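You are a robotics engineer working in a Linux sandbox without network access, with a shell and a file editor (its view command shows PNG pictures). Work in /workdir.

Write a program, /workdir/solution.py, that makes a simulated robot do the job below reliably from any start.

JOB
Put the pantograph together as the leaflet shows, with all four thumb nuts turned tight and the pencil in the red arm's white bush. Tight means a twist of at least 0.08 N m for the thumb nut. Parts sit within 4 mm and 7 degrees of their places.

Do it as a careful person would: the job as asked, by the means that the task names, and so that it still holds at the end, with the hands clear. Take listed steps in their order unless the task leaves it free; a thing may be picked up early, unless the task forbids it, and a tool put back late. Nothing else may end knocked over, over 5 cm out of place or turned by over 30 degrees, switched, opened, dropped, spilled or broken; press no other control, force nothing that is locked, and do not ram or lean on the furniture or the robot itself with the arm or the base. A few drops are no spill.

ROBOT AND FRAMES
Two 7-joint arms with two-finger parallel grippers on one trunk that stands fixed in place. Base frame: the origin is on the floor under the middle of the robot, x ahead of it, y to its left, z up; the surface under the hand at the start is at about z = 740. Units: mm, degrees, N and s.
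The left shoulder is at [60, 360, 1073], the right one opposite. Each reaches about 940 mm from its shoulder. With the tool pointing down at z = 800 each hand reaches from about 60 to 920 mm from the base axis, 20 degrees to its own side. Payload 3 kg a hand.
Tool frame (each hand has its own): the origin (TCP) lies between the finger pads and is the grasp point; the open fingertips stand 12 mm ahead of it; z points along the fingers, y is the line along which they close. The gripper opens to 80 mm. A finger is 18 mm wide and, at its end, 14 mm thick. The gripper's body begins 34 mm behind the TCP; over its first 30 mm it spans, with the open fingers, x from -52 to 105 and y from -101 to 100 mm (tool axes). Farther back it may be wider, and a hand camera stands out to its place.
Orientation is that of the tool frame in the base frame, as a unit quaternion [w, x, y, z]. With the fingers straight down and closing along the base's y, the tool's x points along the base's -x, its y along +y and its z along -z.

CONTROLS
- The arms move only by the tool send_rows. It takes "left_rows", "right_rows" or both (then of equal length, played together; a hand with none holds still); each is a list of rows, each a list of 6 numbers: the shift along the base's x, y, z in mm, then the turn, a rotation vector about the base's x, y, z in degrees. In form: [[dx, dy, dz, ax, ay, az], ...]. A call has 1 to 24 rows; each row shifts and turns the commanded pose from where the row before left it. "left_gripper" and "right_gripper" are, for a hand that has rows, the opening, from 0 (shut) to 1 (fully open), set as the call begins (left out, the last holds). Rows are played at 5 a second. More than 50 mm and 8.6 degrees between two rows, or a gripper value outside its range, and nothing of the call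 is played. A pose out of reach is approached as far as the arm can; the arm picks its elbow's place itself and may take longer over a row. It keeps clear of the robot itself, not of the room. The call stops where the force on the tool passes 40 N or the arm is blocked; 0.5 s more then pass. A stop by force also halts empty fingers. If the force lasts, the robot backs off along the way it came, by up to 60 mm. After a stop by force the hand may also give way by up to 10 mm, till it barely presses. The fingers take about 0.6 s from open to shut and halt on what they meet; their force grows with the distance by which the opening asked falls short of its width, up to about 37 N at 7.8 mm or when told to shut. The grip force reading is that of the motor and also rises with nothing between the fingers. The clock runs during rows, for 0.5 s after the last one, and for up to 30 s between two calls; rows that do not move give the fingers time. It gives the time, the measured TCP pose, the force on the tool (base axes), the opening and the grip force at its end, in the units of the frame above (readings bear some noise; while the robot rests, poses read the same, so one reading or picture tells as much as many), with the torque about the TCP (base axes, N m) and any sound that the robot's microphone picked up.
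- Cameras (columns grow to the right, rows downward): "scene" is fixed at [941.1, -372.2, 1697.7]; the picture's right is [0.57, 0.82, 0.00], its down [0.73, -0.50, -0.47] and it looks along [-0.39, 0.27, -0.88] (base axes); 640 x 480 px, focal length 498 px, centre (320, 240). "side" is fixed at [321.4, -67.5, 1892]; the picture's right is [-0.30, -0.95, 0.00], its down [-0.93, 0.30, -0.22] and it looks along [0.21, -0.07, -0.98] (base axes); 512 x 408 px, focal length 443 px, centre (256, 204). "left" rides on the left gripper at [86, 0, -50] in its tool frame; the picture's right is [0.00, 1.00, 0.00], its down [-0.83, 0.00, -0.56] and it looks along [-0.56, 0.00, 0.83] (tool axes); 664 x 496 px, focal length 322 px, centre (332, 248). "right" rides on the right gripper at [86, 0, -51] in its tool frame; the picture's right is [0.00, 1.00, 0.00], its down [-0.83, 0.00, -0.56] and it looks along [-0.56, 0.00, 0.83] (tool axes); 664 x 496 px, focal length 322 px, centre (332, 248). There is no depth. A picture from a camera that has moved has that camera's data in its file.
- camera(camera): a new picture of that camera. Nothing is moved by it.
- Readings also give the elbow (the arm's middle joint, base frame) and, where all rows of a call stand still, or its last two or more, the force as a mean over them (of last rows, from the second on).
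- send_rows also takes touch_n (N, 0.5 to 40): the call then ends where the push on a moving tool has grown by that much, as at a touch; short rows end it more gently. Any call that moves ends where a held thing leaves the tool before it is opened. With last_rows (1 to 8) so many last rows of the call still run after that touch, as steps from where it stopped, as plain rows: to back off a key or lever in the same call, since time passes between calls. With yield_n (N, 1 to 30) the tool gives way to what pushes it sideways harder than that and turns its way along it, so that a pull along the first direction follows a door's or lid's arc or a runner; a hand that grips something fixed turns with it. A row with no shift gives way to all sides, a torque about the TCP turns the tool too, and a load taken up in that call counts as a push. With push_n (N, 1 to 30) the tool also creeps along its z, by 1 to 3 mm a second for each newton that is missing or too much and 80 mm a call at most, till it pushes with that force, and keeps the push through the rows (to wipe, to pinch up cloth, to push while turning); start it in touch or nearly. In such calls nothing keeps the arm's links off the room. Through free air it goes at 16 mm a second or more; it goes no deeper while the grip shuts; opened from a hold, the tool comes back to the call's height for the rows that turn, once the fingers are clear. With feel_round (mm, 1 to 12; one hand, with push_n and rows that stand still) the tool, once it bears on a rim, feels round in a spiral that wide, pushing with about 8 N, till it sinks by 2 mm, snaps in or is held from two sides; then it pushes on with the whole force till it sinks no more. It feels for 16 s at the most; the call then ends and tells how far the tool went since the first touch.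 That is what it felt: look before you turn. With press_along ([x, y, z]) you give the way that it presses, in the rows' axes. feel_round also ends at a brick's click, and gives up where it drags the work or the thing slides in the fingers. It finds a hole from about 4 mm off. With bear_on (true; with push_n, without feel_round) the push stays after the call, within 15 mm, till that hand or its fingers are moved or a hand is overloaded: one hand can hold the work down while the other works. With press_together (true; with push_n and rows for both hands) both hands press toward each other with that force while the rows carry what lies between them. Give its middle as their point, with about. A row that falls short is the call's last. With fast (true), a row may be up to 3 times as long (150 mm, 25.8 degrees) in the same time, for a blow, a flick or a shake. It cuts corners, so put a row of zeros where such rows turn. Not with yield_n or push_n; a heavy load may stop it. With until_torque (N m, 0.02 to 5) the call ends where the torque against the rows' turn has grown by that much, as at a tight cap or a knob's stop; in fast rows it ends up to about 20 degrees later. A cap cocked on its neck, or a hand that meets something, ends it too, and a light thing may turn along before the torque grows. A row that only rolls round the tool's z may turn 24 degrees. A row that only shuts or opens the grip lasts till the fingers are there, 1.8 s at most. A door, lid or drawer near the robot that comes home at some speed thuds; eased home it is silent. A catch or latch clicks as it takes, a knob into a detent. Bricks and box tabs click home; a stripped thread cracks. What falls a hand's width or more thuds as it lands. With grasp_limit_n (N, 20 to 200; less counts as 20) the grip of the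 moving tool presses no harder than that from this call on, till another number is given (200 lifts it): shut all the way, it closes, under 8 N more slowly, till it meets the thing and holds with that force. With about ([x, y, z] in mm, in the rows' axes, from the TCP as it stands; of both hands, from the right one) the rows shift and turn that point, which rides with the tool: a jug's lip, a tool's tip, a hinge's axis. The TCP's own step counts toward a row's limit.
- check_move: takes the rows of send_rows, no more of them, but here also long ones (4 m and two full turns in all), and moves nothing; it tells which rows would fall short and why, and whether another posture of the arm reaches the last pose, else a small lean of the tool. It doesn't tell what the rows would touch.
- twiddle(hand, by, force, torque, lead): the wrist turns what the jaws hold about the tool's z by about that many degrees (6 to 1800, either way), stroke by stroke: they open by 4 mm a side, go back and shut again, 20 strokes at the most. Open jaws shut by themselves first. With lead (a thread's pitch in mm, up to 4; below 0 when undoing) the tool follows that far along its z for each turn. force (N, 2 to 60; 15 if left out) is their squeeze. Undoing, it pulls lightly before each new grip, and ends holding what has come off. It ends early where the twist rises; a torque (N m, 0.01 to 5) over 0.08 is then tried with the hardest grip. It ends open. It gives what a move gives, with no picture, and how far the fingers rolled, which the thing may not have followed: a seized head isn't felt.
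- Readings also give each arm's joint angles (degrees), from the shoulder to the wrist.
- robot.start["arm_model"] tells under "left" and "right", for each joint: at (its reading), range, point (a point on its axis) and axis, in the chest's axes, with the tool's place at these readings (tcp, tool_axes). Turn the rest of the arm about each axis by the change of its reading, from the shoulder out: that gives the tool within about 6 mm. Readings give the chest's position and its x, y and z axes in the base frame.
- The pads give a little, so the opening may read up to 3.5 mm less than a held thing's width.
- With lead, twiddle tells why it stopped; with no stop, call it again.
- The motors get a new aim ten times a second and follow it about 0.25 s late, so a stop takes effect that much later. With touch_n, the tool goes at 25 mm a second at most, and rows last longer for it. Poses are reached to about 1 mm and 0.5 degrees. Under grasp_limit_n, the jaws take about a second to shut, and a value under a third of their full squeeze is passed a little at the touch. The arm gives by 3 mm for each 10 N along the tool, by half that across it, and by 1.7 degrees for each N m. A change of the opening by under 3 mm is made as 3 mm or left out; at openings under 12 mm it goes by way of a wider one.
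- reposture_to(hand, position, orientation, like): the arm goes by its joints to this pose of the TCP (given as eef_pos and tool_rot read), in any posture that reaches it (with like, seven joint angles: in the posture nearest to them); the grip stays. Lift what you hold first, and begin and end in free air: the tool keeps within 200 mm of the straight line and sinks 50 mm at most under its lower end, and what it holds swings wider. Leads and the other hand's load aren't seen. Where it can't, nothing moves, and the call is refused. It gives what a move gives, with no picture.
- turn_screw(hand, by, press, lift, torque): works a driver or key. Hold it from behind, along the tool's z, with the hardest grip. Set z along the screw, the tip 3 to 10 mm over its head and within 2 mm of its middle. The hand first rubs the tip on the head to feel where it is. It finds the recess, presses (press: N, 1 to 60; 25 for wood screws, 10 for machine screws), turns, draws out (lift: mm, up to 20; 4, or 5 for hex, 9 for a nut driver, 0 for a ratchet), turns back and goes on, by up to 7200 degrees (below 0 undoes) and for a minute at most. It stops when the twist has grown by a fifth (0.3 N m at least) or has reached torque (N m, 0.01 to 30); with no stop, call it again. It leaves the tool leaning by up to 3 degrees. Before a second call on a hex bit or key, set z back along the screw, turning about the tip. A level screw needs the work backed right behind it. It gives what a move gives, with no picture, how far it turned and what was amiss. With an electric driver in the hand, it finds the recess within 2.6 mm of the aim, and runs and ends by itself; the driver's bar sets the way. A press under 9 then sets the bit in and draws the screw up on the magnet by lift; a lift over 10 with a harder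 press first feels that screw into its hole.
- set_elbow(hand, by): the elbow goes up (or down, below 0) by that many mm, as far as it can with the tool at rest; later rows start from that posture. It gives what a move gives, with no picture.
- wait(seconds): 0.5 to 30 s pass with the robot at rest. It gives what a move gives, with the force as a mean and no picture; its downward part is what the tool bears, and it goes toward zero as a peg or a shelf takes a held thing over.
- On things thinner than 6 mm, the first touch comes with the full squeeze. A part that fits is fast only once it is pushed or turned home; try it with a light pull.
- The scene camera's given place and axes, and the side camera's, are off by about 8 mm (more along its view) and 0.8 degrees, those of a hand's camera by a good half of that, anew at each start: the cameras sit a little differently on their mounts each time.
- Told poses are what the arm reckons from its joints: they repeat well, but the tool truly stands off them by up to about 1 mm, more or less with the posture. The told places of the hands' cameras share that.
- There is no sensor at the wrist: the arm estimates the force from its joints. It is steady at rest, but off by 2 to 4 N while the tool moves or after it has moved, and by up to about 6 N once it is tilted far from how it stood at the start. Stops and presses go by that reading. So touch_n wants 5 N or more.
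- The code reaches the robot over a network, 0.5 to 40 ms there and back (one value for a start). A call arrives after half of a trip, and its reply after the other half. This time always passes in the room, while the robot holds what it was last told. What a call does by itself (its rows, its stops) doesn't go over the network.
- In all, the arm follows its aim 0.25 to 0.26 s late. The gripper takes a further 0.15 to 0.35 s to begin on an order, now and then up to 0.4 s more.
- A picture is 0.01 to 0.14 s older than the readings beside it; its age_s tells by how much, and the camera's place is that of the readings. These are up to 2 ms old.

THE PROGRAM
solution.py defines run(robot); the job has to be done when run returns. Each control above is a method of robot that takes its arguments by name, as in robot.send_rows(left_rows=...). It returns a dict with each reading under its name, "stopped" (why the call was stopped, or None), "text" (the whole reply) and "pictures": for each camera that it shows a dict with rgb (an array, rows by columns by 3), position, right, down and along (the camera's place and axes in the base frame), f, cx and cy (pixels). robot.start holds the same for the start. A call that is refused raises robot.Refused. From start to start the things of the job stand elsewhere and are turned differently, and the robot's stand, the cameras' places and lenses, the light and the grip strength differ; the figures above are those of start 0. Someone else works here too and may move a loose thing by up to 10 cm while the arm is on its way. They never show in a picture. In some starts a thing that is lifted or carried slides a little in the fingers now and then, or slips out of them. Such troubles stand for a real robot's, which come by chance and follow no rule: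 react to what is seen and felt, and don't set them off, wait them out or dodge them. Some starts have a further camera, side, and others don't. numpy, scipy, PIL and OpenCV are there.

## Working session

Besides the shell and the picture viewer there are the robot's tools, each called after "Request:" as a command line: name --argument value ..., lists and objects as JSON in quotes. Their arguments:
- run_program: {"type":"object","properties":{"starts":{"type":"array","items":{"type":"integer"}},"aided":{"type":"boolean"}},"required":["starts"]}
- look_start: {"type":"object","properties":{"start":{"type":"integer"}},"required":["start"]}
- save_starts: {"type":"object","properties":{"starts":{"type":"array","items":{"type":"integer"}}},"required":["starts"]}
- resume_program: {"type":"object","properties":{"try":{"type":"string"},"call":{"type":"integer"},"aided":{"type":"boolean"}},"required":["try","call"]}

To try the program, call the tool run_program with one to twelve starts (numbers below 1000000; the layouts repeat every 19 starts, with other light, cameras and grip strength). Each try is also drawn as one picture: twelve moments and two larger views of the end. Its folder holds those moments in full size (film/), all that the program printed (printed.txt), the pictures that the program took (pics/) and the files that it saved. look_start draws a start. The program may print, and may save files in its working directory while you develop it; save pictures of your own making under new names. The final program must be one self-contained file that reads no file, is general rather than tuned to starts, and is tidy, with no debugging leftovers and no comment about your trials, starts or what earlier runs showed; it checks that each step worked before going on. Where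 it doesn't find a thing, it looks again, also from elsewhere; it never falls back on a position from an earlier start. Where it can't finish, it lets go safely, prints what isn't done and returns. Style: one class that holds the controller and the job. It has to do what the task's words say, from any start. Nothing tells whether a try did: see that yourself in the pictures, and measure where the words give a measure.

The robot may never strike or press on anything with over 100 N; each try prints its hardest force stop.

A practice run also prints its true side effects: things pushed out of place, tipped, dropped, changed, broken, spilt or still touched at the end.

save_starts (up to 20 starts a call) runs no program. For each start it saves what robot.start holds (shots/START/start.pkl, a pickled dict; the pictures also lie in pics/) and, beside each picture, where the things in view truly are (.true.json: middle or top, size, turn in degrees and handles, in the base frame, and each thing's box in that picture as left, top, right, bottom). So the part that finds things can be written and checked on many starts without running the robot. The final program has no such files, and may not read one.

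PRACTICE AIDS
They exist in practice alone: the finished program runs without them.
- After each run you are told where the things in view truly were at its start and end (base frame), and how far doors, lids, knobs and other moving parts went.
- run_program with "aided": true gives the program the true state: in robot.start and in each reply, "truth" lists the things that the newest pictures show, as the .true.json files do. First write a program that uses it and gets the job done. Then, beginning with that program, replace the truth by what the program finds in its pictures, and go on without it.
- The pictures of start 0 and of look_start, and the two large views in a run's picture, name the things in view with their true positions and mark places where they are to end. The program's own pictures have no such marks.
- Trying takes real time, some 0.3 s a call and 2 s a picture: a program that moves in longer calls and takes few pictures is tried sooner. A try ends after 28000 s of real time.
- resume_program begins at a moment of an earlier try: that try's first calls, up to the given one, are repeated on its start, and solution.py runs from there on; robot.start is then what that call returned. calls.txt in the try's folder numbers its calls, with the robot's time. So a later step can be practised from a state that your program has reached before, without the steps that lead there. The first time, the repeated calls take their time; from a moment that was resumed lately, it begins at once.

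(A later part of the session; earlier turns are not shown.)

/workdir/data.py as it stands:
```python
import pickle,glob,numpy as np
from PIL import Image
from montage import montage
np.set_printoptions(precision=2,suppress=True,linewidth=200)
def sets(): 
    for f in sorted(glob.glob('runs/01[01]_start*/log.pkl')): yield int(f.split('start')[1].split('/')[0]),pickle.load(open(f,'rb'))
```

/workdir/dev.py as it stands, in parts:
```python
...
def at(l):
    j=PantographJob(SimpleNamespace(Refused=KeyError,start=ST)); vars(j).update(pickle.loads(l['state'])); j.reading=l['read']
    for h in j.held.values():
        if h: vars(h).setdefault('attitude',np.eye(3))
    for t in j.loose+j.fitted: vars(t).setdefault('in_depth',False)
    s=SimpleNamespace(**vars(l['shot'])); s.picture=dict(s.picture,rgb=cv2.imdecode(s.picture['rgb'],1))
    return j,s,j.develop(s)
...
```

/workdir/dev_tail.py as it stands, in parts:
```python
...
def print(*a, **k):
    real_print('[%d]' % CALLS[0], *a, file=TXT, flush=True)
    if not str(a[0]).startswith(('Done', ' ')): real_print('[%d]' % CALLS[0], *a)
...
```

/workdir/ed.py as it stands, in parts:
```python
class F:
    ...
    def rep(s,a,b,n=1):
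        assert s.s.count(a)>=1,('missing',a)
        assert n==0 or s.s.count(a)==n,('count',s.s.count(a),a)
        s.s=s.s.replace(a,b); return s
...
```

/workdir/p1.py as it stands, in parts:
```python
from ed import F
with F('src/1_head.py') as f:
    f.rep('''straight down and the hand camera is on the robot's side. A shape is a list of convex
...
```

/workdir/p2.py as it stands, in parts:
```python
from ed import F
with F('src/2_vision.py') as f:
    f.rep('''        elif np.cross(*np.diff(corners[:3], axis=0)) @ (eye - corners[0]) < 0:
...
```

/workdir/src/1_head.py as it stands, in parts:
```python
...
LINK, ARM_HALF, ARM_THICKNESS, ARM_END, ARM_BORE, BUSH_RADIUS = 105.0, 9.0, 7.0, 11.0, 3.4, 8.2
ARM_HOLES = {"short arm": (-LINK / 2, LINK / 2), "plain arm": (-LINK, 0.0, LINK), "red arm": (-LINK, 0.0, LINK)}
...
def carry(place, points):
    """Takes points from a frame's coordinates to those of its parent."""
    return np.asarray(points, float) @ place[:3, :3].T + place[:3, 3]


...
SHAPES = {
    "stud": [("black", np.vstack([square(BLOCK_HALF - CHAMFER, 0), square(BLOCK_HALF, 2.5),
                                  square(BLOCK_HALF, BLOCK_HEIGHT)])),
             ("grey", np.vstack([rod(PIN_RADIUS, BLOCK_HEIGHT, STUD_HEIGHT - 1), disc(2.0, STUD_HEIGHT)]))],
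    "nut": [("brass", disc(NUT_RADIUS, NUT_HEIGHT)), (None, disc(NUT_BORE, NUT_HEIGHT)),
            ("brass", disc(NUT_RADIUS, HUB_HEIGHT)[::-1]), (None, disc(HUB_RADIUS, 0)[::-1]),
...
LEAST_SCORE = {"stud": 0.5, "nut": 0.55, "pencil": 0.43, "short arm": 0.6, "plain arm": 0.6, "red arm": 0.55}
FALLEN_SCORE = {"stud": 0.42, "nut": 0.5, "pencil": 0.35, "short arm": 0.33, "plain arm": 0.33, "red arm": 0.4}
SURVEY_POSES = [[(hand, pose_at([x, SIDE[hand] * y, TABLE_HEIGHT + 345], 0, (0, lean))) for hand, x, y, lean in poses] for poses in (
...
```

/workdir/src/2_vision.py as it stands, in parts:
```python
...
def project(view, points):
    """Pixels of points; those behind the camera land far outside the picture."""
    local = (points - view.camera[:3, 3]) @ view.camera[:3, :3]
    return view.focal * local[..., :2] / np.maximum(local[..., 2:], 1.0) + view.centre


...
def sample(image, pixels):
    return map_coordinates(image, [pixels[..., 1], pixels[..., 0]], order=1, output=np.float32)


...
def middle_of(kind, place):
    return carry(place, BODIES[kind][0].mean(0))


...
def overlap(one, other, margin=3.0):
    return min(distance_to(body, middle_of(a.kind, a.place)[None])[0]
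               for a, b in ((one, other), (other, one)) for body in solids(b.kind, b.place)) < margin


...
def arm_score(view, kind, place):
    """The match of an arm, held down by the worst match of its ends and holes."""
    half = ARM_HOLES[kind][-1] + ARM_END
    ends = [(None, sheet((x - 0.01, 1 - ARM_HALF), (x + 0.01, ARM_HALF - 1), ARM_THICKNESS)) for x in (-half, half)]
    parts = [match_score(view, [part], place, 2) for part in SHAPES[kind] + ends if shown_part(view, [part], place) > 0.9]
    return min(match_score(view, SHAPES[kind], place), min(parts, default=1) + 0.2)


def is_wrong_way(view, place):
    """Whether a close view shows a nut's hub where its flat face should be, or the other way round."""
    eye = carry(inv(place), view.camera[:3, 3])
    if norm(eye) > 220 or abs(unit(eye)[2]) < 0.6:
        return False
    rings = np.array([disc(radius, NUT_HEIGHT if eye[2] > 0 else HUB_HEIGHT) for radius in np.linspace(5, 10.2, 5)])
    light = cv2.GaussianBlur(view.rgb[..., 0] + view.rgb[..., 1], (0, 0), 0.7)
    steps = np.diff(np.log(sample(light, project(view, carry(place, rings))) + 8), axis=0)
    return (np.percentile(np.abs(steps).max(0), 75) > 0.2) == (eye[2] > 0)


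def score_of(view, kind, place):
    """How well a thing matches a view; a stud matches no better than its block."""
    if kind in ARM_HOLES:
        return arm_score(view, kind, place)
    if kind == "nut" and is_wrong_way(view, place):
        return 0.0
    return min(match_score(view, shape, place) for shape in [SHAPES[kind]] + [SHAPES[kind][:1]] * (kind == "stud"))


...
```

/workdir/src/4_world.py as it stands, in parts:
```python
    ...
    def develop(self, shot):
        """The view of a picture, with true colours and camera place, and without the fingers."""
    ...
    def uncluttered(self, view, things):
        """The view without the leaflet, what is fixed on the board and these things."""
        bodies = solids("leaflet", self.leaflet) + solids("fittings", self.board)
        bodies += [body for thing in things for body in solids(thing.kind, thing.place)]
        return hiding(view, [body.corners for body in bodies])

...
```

```bash
cd /workdir && ls runs | tr '\n' ' ' && echo && grep -H "slipped\|DROP" runs/*/log.txt runs/*/printed.txt | sed 's/runs\///' | sort -u | grep -v printed | cut -c1-150 | head -70; cat dev.py; cat t20.py t21.py
```

```text
002_start0 003_start0 004_start0 005_start0 006_start0 007_start0 008_start0 009_start1 010_start21 010_start27 011_start19 011_start20 011_start22 011_start23 011_start24 011_start25 011_start30 011_start32 011_start34 011_start36 012_start17 013_start1 014_start38 014_start40 014_start42 014_start43 014_start44 014_start45 014_start46 014_start48 014_start49 014_start53 014_start54 014_start55 015_start57 015_start59 015_start60 015_start61 015_start64 015_start66 015_start67 015_start69 015_start70 015_start71 015_start72 015_start75 016_start76 016_start78 016_start79 016_start80 016_start83 016_start84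 016_start88 016_start89 016_start91 016_start94 017_start88 
014_start44/log.txt:[108] the stud in the near pocket: the stud slipped out of the fingers
014_start48/log.txt:[58] the stud in the left pocket: the stud slipped out of the fingers
015_start59/log.txt:[141] DROP stud [694.4  41.6 835.4]
015_start59/log.txt:[143] the stud in the right pocket: the stud slipped out of the fingers
015_start59/log.txt:[209] DROP plain arm [703.  349.2 834.5]
015_start59/log.txt:[211] the long plain arm: the plain arm slipped out of the fingers
015_start59/log.txt:[243] DROP short arm [685.1 336.9 833.6]
015_start59/log.txt:[245] the lower short arm: the short arm slipped out of the fingers
015_start59/log.txt:[290] DROP red arm [699.9 341.5 826. ]
015_start59/log.txt:[292] the red arm: the red arm slipped out of the fingers
015_start59/log.txt:[741] DROP short arm [648.4 140.5 843.3]
015_start59/log.txt:[743] the upper short arm: the short arm slipped out of the fingers
015_start59/log.txt:[78] DROP stud [648.1 158.4 848.8]
015_start59/log.txt:[80] the stud in the left pocket: the stud slipped out of the fingers
015_start60/log.txt:[112] DROP plain arm [516.  293.9 832.6]
015_start60/log.txt:[114] the long plain arm: the plain arm slipped out of the fingers
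015_start60/log.txt:[165] DROP short arm [453.8  67.1 832.2]
015_start60/log.txt:[167] the lower short arm: the short arm slipped out of the fingers
015_start64/log.txt:[116] DROP plain arm [586.8 215.5 833.8]
015_start64/log.txt:[118] the long plain arm: the plain arm slipped out of the fingers
015_start64/log.txt:[129] the long plain arm: the plain arm slipped out of the fingers
015_start64/log.txt:[235] DROP red arm [576.2 233.4 834.3]
015_start64/log.txt:[237] the red arm: the red arm slipped out of the fingers
015_start66/log.txt:[116] DROP plain arm [633.5 172.1 833.9]
015_start66/log.txt:[118] the long plain arm: the plain arm slipped out of the fingers
015_start66/log.txt:[155] DROP short arm [597.7  -6.4 817.4]
015_start66/log.txt:[157] the lower short arm: the short arm slipped out of the fingers
015_start66/log.txt:[234] DROP red arm [627.5  76.5 828.3]
015_start66/log.txt:[236] the red arm: the red arm slipped out of the fingers
015_start66/log.txt:[270] DROP short arm [596.4  75.6 833.6]
015_start66/log.txt:[272] the upper short arm: the short arm slipped out of the fingers
015_start66/log.txt:[319] DROP nut [696.6  14.  824.7]
015_start66/log.txt:[321] the thumb nut on the far stud: the nut slipped out of the fingers
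015_start66/log.txt:[431] DROP pencil [454.   -5.4 884.3]
015_start66/log.txt:[433] the pencil in the bush: the pencil slipped out of the fingers
015_start67/log.txt:[191] DROP red arm [614.6 166.1 833.3]
015_start67/log.txt:[193] the red arm: the red arm slipped out of the fingers
015_start67/log.txt:[292] DROP nut [660.1 -35.3 821.3]
015_start67/log.txt:[294] the thumb nut on the right stud: the nut slipped out of the fingers
015_start67/log.txt:[325] DROP nut [555.8  66.6 826.4]
015_start67/log.txt:[327] the thumb nut on the near stud: the nut slipped out of the fingers
015_start69/log.txt:[244] DROP nut [571.9 149.5 824. ]
015_start69/log.txt:[246] the thumb nut on the left stud: the nut slipped out of the fingers
015_start69/log.txt:[263] the thumb nut on the left stud: the nut slipped out of the fingers
015_start69/log.txt:[39] DROP stud [582.9  39.3 833.2]
015_start69/log.txt:[41] the stud in the far pocket: the stud slipped out of the fingers
015_start71/log.txt:[112] DROP plain arm [585.5 298.8 833.3]
015_start71/log.txt:[114] the long plain arm: the plain arm slipped out of the fingers
015_start71/log.txt:[147] DROP short arm [527.2 217.9 832.8]
015_start71/log.txt:[149] the lower short arm: the short arm slipped out of the fingers
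015_start71/log.txt:[243] DROP nut [597.9 -78.4 824.8]
015_start71/log.txt:[245] the thumb nut on the far stud: the nut slipped out of the fingers
015_start71/log.txt:[301] DROP nut [ 722.1 -136.9  824.9]
015_start71/log.txt:[303] the thumb nut on the right stud: the nut slipped out of the fingers
015_start71/log.txt:[336] DROP nut [496.7 -13.3 805.2]
015_start71/log.txt:[338] the thumb nut on the near stud: the nut slipped out of the fingers
015_start75/log.txt:[157] DROP short arm [490.1 199.9 833.3]
015_start75/log.txt:[159] the lower short arm: the short arm slipped out of the fingers
015_start75/log.txt:[205] the red arm: the red arm slipped out of the fingers
015_start75/log.txt:[239] the red arm: the red arm slipped out of the fingers
015_start75/log.txt:[79] DROP stud [536.6  54.7 831.7]
015_start75/log.txt:[81] the stud in the right pocket: the stud slipped out of the fingers
016_start80/log.txt:[533] the pencil in the bush: the pencil slipped out of the fingers
016_start88/log.txt:[264] the thumb nut on the left stud: the nut slipped out of the fingers
016_start88/log.txt:[593] the thumb nut on the left stud: the nut slipped out of the fingers
import sys,time
from data import *
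from PIL import Image
for f in ('1_head','2_vision'): exec(open('/workdir/src/%s.py'%f).read())
def told(pic): return frame(pic['position'],Rotation.from_matrix(np.transpose([pic['right'],pic['down'],pic['along']])).as_matrix())
def view_of(l,tint=np.ones(3),mount=np.zeros(6)):
    pic=l['pic']; cam=told(pic); tool=cam@inv(frame(CAMERA_PLACE,CAMERA_AXES))
    v=make_view(pic['rgb']/tint,cam@nudged(np.eye(4),mount),pic['f'],(pic['cx']-.5,pic['cy']-.5),np.ones(pic['rgb'].shape[:2],np.uint8))
    f=FINGER_OUTLINE+[0,l['read'][l['hand']+'_opening']/2,0]
    v=hiding(v,[carry(tool,f),carry(tool,f*[1,-1,1])],3); v.tool=tool; v.told=cam; v.hand=l['hand']; return v
COL=dict(table=(0,110,110),brass=(255,220,0),red=(255,0,0),wood=(130,70,30),pale=(60,120,40),white=(200,200,200),black=(30,30,200),grey=(55,55,55))
def paint(v): return np.clip(sum(v.maps[k][...,None]*np.array(c) for k,c in COL.items())*(.4+.6*v.seen[...,None]),0,255).astype(np.uint8)
def draw(v,items,k=2,im=None):
    if im is None: im=cv2.resize(np.clip(v.rgb*(.5+.5*v.seen[...,None])*1.25,0,255).astype(np.uint8),None,fx=k,fy=k,interpolation=cv2.INTER_CUBIC)
    for it in items:
        for r in outline(v,SHAPES[it[0]] if isinstance(it[0],str) else it[0],it[1]):
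            for p in r.pixels:
                if abs(p).max()<3000: cv2.circle(im,tuple(np.round(((p+.5)*k-.5)*16).astype(int).tolist()),8,it[2] if len(it)>2 else (0,255,0),-1,cv2.LINE_AA,4)
    return im
def crop(v,im,P,r,k=2):
    c=((project(v,np.array(P,float))+.5)*k).astype(int); im=np.pad(im,((600,600),(600,600),(0,0))); c=np.clip(c,-200,1500)+600
    return im[c[1]-r:c[1]+r,c[0]-r:c[0]+r]
def tints(D): return {h:table_tint([l['pic']['rgb'] for l in D['log'] if l['hand']==h and l['tag']=='survey']) for h in SIDE}
exec(''.join(open('/workdir/src/%s.py'%f).read() for f in ('3_motion','4_world','5_job')))
def job_of(s,D):
    C=pickle.load(open('cal.pkl','rb')); t,M,BB=C[s]
    j=PantographJob(SimpleNamespace(Refused=KeyError,start=pickle.load(open('shots/0/start.pkl','rb'))))
    j.tint=t; j.mount={h:nudged(np.eye(4),M[h]) for h in SIDE}; j.board=BB['right']; j.table=j.board[2,3]-14
    for l in D['log']:
        c=told(l['pic']); l['shot']=SimpleNamespace(hand=l['hand'],picture=l['pic'],told=c,tool=c@inv(frame(CAMERA_PLACE,CAMERA_AXES)),opening=l['read'][l['hand']+'_opening'])
    return j
NAME={'joint stud':'stud','thumb nut':'nut','weighted pencil':'pencil','short arm':'short arm','long plain arm':'plain arm','long red arm':'red arm'}
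def log_of(run):
    Lg=pickle.load(open(glob.glob('runs/%s*/log.pkl'%run)[0],'rb'))
    return Lg
ST=pickle.load(open('shots/0/start.pkl','rb'))
def at(l):
    j=PantographJob(SimpleNamespace(Refused=KeyError,start=ST)); vars(j).update(pickle.loads(l['state'])); j.reading=l['read']
    for h in j.held.values():
        if h: vars(h).setdefault('attitude',np.eye(3))
    for t in j.loose+j.fitted: vars(t).setdefault('in_depth',False)
    s=SimpleNamespace(**vars(l['shot'])); s.picture=dict(s.picture,rgb=cv2.imdecode(s.picture['rgb'],1))
    return j,s,j.develop(s)
def sheet_of(ims,n,name='view/m.png'):
    ims=list(ims); ims+=[ims[0]*0]*(-len(ims)%n); Image.fromarray(np.vstack([np.hstack(ims[i:i+n]) for i in range(0,len(ims),n)])).save(name)
def f6(m): return np.r_[m[:3, 3], Rotation.from_matrix(m[:3, :3]).as_rotvec(degrees=True)]
# collects look_for pairs with truth
from dev import *
out=[]
for d in sorted(sum((glob.glob(a) for a in sys.argv[1:]),[])):
    Lg=[l for l in pickle.load(open(d+'/log.pkl','rb')) if 'look_for' in l['why']]; n=0
    for a,b in zip(Lg[::2],Lg[1::2]):
        st=pickle.loads(a['state']); kind=st['goals'][0].kind; a['run']=d[5:]
        T=[t for t in a['truth'] if NAME.get(t['name'])==kind]
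        j,_,v=at(a); known=[t for t in j.loose+j.fitted if t.kind==kind]
        T=[t for t in T if all(norm(middle_of(kind,k.place)[:2]-t['centre'][:2])>16 for k in known) and shows(v,np.array(t['centre']),40)]
        if T or n<6: out.append((kind,a,b,T)); n+=not T
print(len(out),sum(bool(o[3]) for o in out)); pickle.dump(out,open('set_pairs.pkl','wb'))
from dev import *
S=pickle.load(open('set_pairs.pkl','rb')); R=[]; seen={}
for i,(kind,a,b,T) in enumerate(S):
    key=(a['run'],kind,str([np.round(t['centre']) for t in T])); seen[key]=seen.get(key,0)+1
    if seen[key]>5: continue
    j,_,v0=at(a); v1=j.develop(at(b)[1]); views=[j.uncluttered(v,[]) for v in (v0,v1)]; t0=time.time()
    G=arm_guesses(kind,views[0],j.table) if kind in ARM_HOLES else small_guesses(kind,views,j.table)
    R.append((i,kind,[fit_in_depth(kind,views,g) for g in G],time.time()-t0))
    pickle.dump(R,open('res_pairs.pkl','wb'))
```

```bash
cd /workdir && cat > t29.py <<'E'
from dev import *
S=pickle.load(open('set_pairs.pkl','rb')); R=pickle.load(open('res_pairs.pkl','rb'))
print(len(S),len(R))
def fill(view,kind,place):
    half=ARM_HOLES[kind][-1]; xs=np.arange(-half+12,half-11,4.); xs=xs[np.abs(xs[:,None]-np.array(ARM_HOLES[kind])).min(1)>10]
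    px=project(view,carry(place,np.c_[xs,0*xs,0*xs+ARM_THICKNESS])); s=sample(view.seen,px)
    return float((sample(view.maps[SHAPES[kind][0][0]],px)*s).sum()/max(s.sum(),1)),s.mean()
for i,kind,things,t in R:
    if kind not in ARM_HOLES: continue
    _,a,b,T=S[i]; j,_,v0=at(a); v1=j.develop(at(b)[1]); views=[j.uncluttered(v,[]) for v in (v0,v1)]
    out=[]
    for th in sorted(things,key=lambda t:-t.score):
        if th.score<0.25: continue
        m=middle_of(kind,th.place); true=any(norm(m-np.array(x['centre']))<9 for x in T)
        kn=[o.kind for o in j.loose+j.fitted if o.kind in ARM_HOLES and overlap(th,o,3.0*(o.kind==kind))]
        if kn: continue
        f=[fill(v,kind,th.place) for v in views]
        out.append('%s %.2f f%.2f/%.2f z%.0f'%('TRUE' if true else 'no',th.score,f[0][0],f[1][0],m[2]))
    print(i,a['run'][9:],kind,[np.round(x['centre']).astype(int).tolist() for x in T],'|',' ; '.join(out[:4]))
E
python t29.py 2>&1 | cut -c1-200
```

```text
137 96
2 59 plain arm [[698, 344, 758]] | TRUE 0.88 f0.96/1.00 z760 ; no 0.35 f0.75/0.50 z765
3 59 short arm [[687, 352, 749]] | no 0.31 f1.00/0.00 z754 ; no 0.25 f0.00/0.00 z764
4 59 short arm [[687, 352, 749]] | 
5 59 short arm [[687, 352, 749]] | 
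6 59 red arm [[683, 375, 761]] | TRUE 0.91 f1.00/1.00 z762
7 59 red arm [[683, 375, 761]] | TRUE 0.90 f1.00/1.00 z763 ; no 0.26 f0.72/0.74 z763
8 59 short arm [[687, 352, 749]] | no 0.28 f1.00/1.00 z769
9 59 short arm [[687, 352, 749]] | TRUE 0.25 f0.70/0.84 z752
11 59 short arm [] | no 0.27 f0.53/0.84 z803
13 59 short arm [] | 
14 59 short arm [] | no 0.28 f0.94/0.96 z755 ; no 0.26 f0.04/0.09 z753
15 59 short arm [] | no 0.55 f0.67/0.57 z782 ; no 0.33 f0.08/0.00 z756 ; no 0.32 f1.00/1.00 z781 ; no 0.27 f0.99/0.22 z757
16 59 short arm [] | no 0.26 f0.96/0.97 z755
28 60 plain arm [[521, 296, 758]] | no 0.52 f0.00/0.00 z755
29 60 plain arm [] | no 0.56 f0.00/0.00 z758 ; no 0.32 f0.00/0.00 z750 ; no 0.30 f0.00/0.00 z754
30 60 short arm [[457, 73, 763]] | 
31 60 short arm [[457, 73, 763]] | no 0.35 f1.00/0.85 z755 ; no 0.35 f1.00/0.88 z755
32 60 red arm [] | no 0.34 f0.88/0.00 z756 ; no 0.33 f0.25/0.43 z753 ; no 0.32 f0.32/0.46 z747 ; no 0.31 f0.35/0.44 z747
33 60 red arm [] | 
34 60 red arm [[486, 155, 770]] | no 0.31 f0.23/0.34 z734 ; no 0.28 f0.15/0.33 z737
35 60 red arm [[486, 155, 770]] | no 0.31 f0.01/0.00 z793
36 60 red arm [] | 
37 60 red arm [[486, 155, 770]] | 
38 60 red arm [[486, 155, 770]] | no 0.34 f0.00/0.00 z753 ; no 0.28 f0.57/0.00 z755
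39 60 red arm [] | no 0.30 f0.65/0.71 z775
40 60 red arm [] | 
41 60 red arm [[486, 155, 770]] | 
56 64 plain arm [[599, 226, 757]] | TRUE 0.57 f1.00/1.00 z757
57 64 plain arm [[596, 232, 757]] | TRUE 0.53 f1.00/1.00 z756
58 64 red arm [[562, 426, 758]] | TRUE 0.88 f0.99/1.00 z760
59 64 red arm [[562, 426, 758]] | TRUE 0.89 f0.99/1.00 z760
60 64 red arm [[562, 426, 758]] | TRUE 0.89 f0.99/1.00 z759
61 64 red arm [[562, 426, 758]] | TRUE 0.88 f0.99/1.00 z760 ; no 0.25 f0.00/0.00 z769
62 64 red arm [[575, 177, 778]] | no 0.26 f0.00/0.00 z768
63 64 red arm [[575, 177, 778]] | TRUE 0.31 f0.11/1.00 z775
64 64 red arm [[575, 177, 778]] | 
65 64 red arm [[575, 177, 778]] | 
66 64 red arm [[575, 177, 778]] | 
69 64 red arm [] | 
70 64 red arm [] | no 0.50 f0.00/0.00 z767
71 64 red arm [] | 
72 64 red arm [] | no 0.27 f0.00/0.00 z765
73 64 red arm [] | 
83 66 plain arm [[634, 172, 757]] | TRUE 0.62 f0.92/0.95 z759
84 66 short arm [[599, -7, 783]] | TRUE 0.52 f1.00/1.00 z781
85 66 short arm [[497, -61, 757]] | TRUE 0.71 f1.00/1.00 z757
86 66 red arm [[593, 341, 758]] | TRUE 0.89 f0.99/1.00 z760
87 66 red arm [[611, 51, 777]] | TRUE 0.81 f0.97/0.99 z777 ; TRUE 0.33 f0.97/0.99 z772
88 66 short arm [[575, 101, 769]] | TRUE 0.63 f0.78/0.90 z770 ; no 0.27 f0.99/1.00 z763
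94 67 red arm [[472, 392, 758]] | TRUE 0.60 f0.99/1.00 z759
95 67 red arm [[472, 392, 758]] | TRUE 0.87 f1.00/1.00 z758 ; TRUE 0.87 f1.00/1.00 z758 ; no 0.28 f0.60/0.50 z758
96 67 red arm [[472, 392, 758]] | TRUE 0.85 f1.00/1.00 z759
97 67 red arm [[599, 112, 777]] | TRUE 0.80 f1.00/1.00 z777 ; no 0.28 f0.50/0.51 z765
101 69 red arm [[621, 423, 758]] | TRUE 0.91 f1.00/1.00 z759 ; TRUE 0.28 f1.00/1.00 z760 ; no 0.28 f0.65/0.50 z760
102 69 red arm [[621, 423, 758]] | TRUE 0.91 f1.00/1.00 z760 ; no 0.26 f0.63/0.50 z760
114 71 plain arm [[585, 300, 762]] | TRUE 0.80 f0.96/0.99 z764 ; no 0.46 f0.60/0.49 z767
115 71 short arm [[527, 218, 757]] | TRUE 0.65 f1.00/1.00 z758
116 71 red arm [[499, 368, 758]] | TRUE 0.90 f1.00/1.00 z759 ; TRUE 0.28 f1.00/1.00 z759
117 71 red arm [[499, 368, 758]] | TRUE 0.91 f1.00/1.00 z759 ; TRUE 0.28 f1.00/1.00 z758
123 75 short arm [[497, 204, 757]] | TRUE 0.61 f1.00/1.00 z758 ; no 0.28 f1.00/1.00 z784 ; no 0.28 f0.65/0.99 z768
124 75 red arm [[461, 457, 758]] | TRUE 0.91 f0.96/1.00 z760 ; no 0.31 f0.44/0.62 z765 ; TRUE 0.29 f0.96/1.00 z762
125 75 red arm [[462, 458, 758]] | TRUE 0.90 f1.00/1.00 z760
126 75 red arm [[462, 459, 758]] | TRUE 0.90 f0.96/1.00 z761 ; TRUE 0.76 f0.96/1.00 z763
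127 75 red arm [[466, 418, 758]] | TRUE 0.90 f0.93/1.00 z761
128 75 red arm [[467, 418, 758]] | TRUE 0.89 f0.97/1.00 z760
129 75 red arm [[467, 418, 758]] | TRUE 0.79 f0.96/1.00 z761
130 75 short arm [[497, 204, 757]] | TRUE 0.62 f1.00/1.00 z758 ; no 0.30 f0.89/1.00 z766
131 75 short arm [[497, 204, 757]] | TRUE 0.62 f1.00/1.00 z758
132 75 short arm [[497, 204, 757]] | TRUE 0.62 f1.00/1.00 z759 ; no 0.28 f0.64/0.99 z766
133 75 short arm [[497, 204, 757]] | TRUE 0.62 f1.00/1.00 z758 ; no 0.28 f0.68/0.99 z768
```

```bash
cd /workdir && cat > p3.py <<'E'
from ed import F
with F('src/2_vision.py') as f:
    f.rep('''def is_wrong_way(view, place):''','''def coloured_part(view, kind, place):
    """The share of an arm's middle line, between its holes, that shows the arm's colour."""
    holes = ARM_HOLES[kind]
    points = [(x + step, 0, ARM_THICKNESS) for x in holes[:-1] for step in np.linspace(12, LINK - 12, 20)]
    pixels = project(view, carry(place, points))
    seen = sample(view.seen, pixels)
    return float(sample(view.maps[SHAPES[kind][0][0]], pixels) @ seen / max(seen.sum(), 1))


def is_wrong_way(view, place):''')
    f.rep('''        return arm_score(view, kind, place)
    if kind == "nut" and''','''        return min(arm_score(view, kind, place), coloured_part(view, kind, place) - 0.3)
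    if kind == "nut" and''')
with F('src/1_head.py') as f:
    f.rep('"short arm": 0.33, "plain arm": 0.33, "red arm": 0.4}','"short arm": 0.38, "plain arm": 0.38, "red arm": 0.38}')
E
python p3.py && ./build.sh dev && cat t4.py
```

```text
1695 solution.py
from dev import *
S=dict(sets()); SC=pickle.load(open('scen.pkl','rb')); ims=[]; lab=[]; R=[]
for s,D in S.items():
    j=job_of(s,D); j.leaflet,j.holder=SC[s]; T=[t for t in D['things'] if NAME.get(t['name']) in('stud','nut','pencil')]; seen=set(); tt=0;n=0
    for i,l in enumerate(D['log']):
        if l['tag']=='board' or (l['hand']=='left' and l['tag']=='close'): continue
        v=j.develop(l['shot']); t0=time.time(); F=j.small_things(v); tt+=time.time()-t0; n+=1; hit=set()
        for f in F:
            c=carry(f.place,[0,0,{'stud':23,'nut':7,'pencil':30}[f.kind]]); d=[norm(c-t['centre']) if NAME[t['name']]==f.kind else 99 for t in T]; k=int(np.argmin(d)); t=T[k]
            ey=0 if f.kind=='nut' else wrap(heading(f.place[:3,0])-t['yaw'],90) if f.place[2,2]>.5 else wrap(heading(-f.place[:3,2])-t['yaw']-90-180*(s==21)) if f.kind=='pencil' else 0
            if d[k]<8: hit.add(k)
            tgt=l['tag']=='close' and l['thing']['centre']==t['centre'] and d[k]<8
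            R.append((f.kind,tgt,d[k],abs(ey),f.score,f.distance))
            if d[k]>4 or (tgt and abs(ey)>4) or abs(ey)>90:
                ims.append(crop(v,draw(v,[(f.kind,f.place)]),c,90)); lab.append('%d/%d %s %.2f d%.0f y%.0f r%d'%(s,i,f.kind,f.score,d[k],ey,f.distance))
        if l['tag']=='survey': seen|=hit
        for k,t in enumerate(T):
            c=np.array(t['centre']); u=j.uncluttered(v)
            if k not in hit and shows(v,c,40) and sample(u.seen,project(v,c[None]))[0]>.5 and unit(c-v.camera[:3,3])[2]<-.55:
                ims.append(crop(v,draw(u,[]),c,90)); lab.append('%d/%d MISS r%d'%(s,i,norm(c-v.camera[:3,3])))
    print(s,'survey found',len(seen),'of',len(T),'t %.2f'%(tt/n))
for k in ('stud','nut','pencil'):
    for tg in (True,False):
        a=np.array([r[2:] for r in R if r[0]==k and r[1]==tg and r[2]<8]); print(k,tg,len(a),'d',np.percentile(a[:,0],[50,95,100]),'yaw',np.percentile(a[:,1],[50,95,100]),'score',np.percentile(a[:,2],[0,5,50]))
print(len(ims)); montage(ims[:66],'view/m.png',11,None,lab)
```

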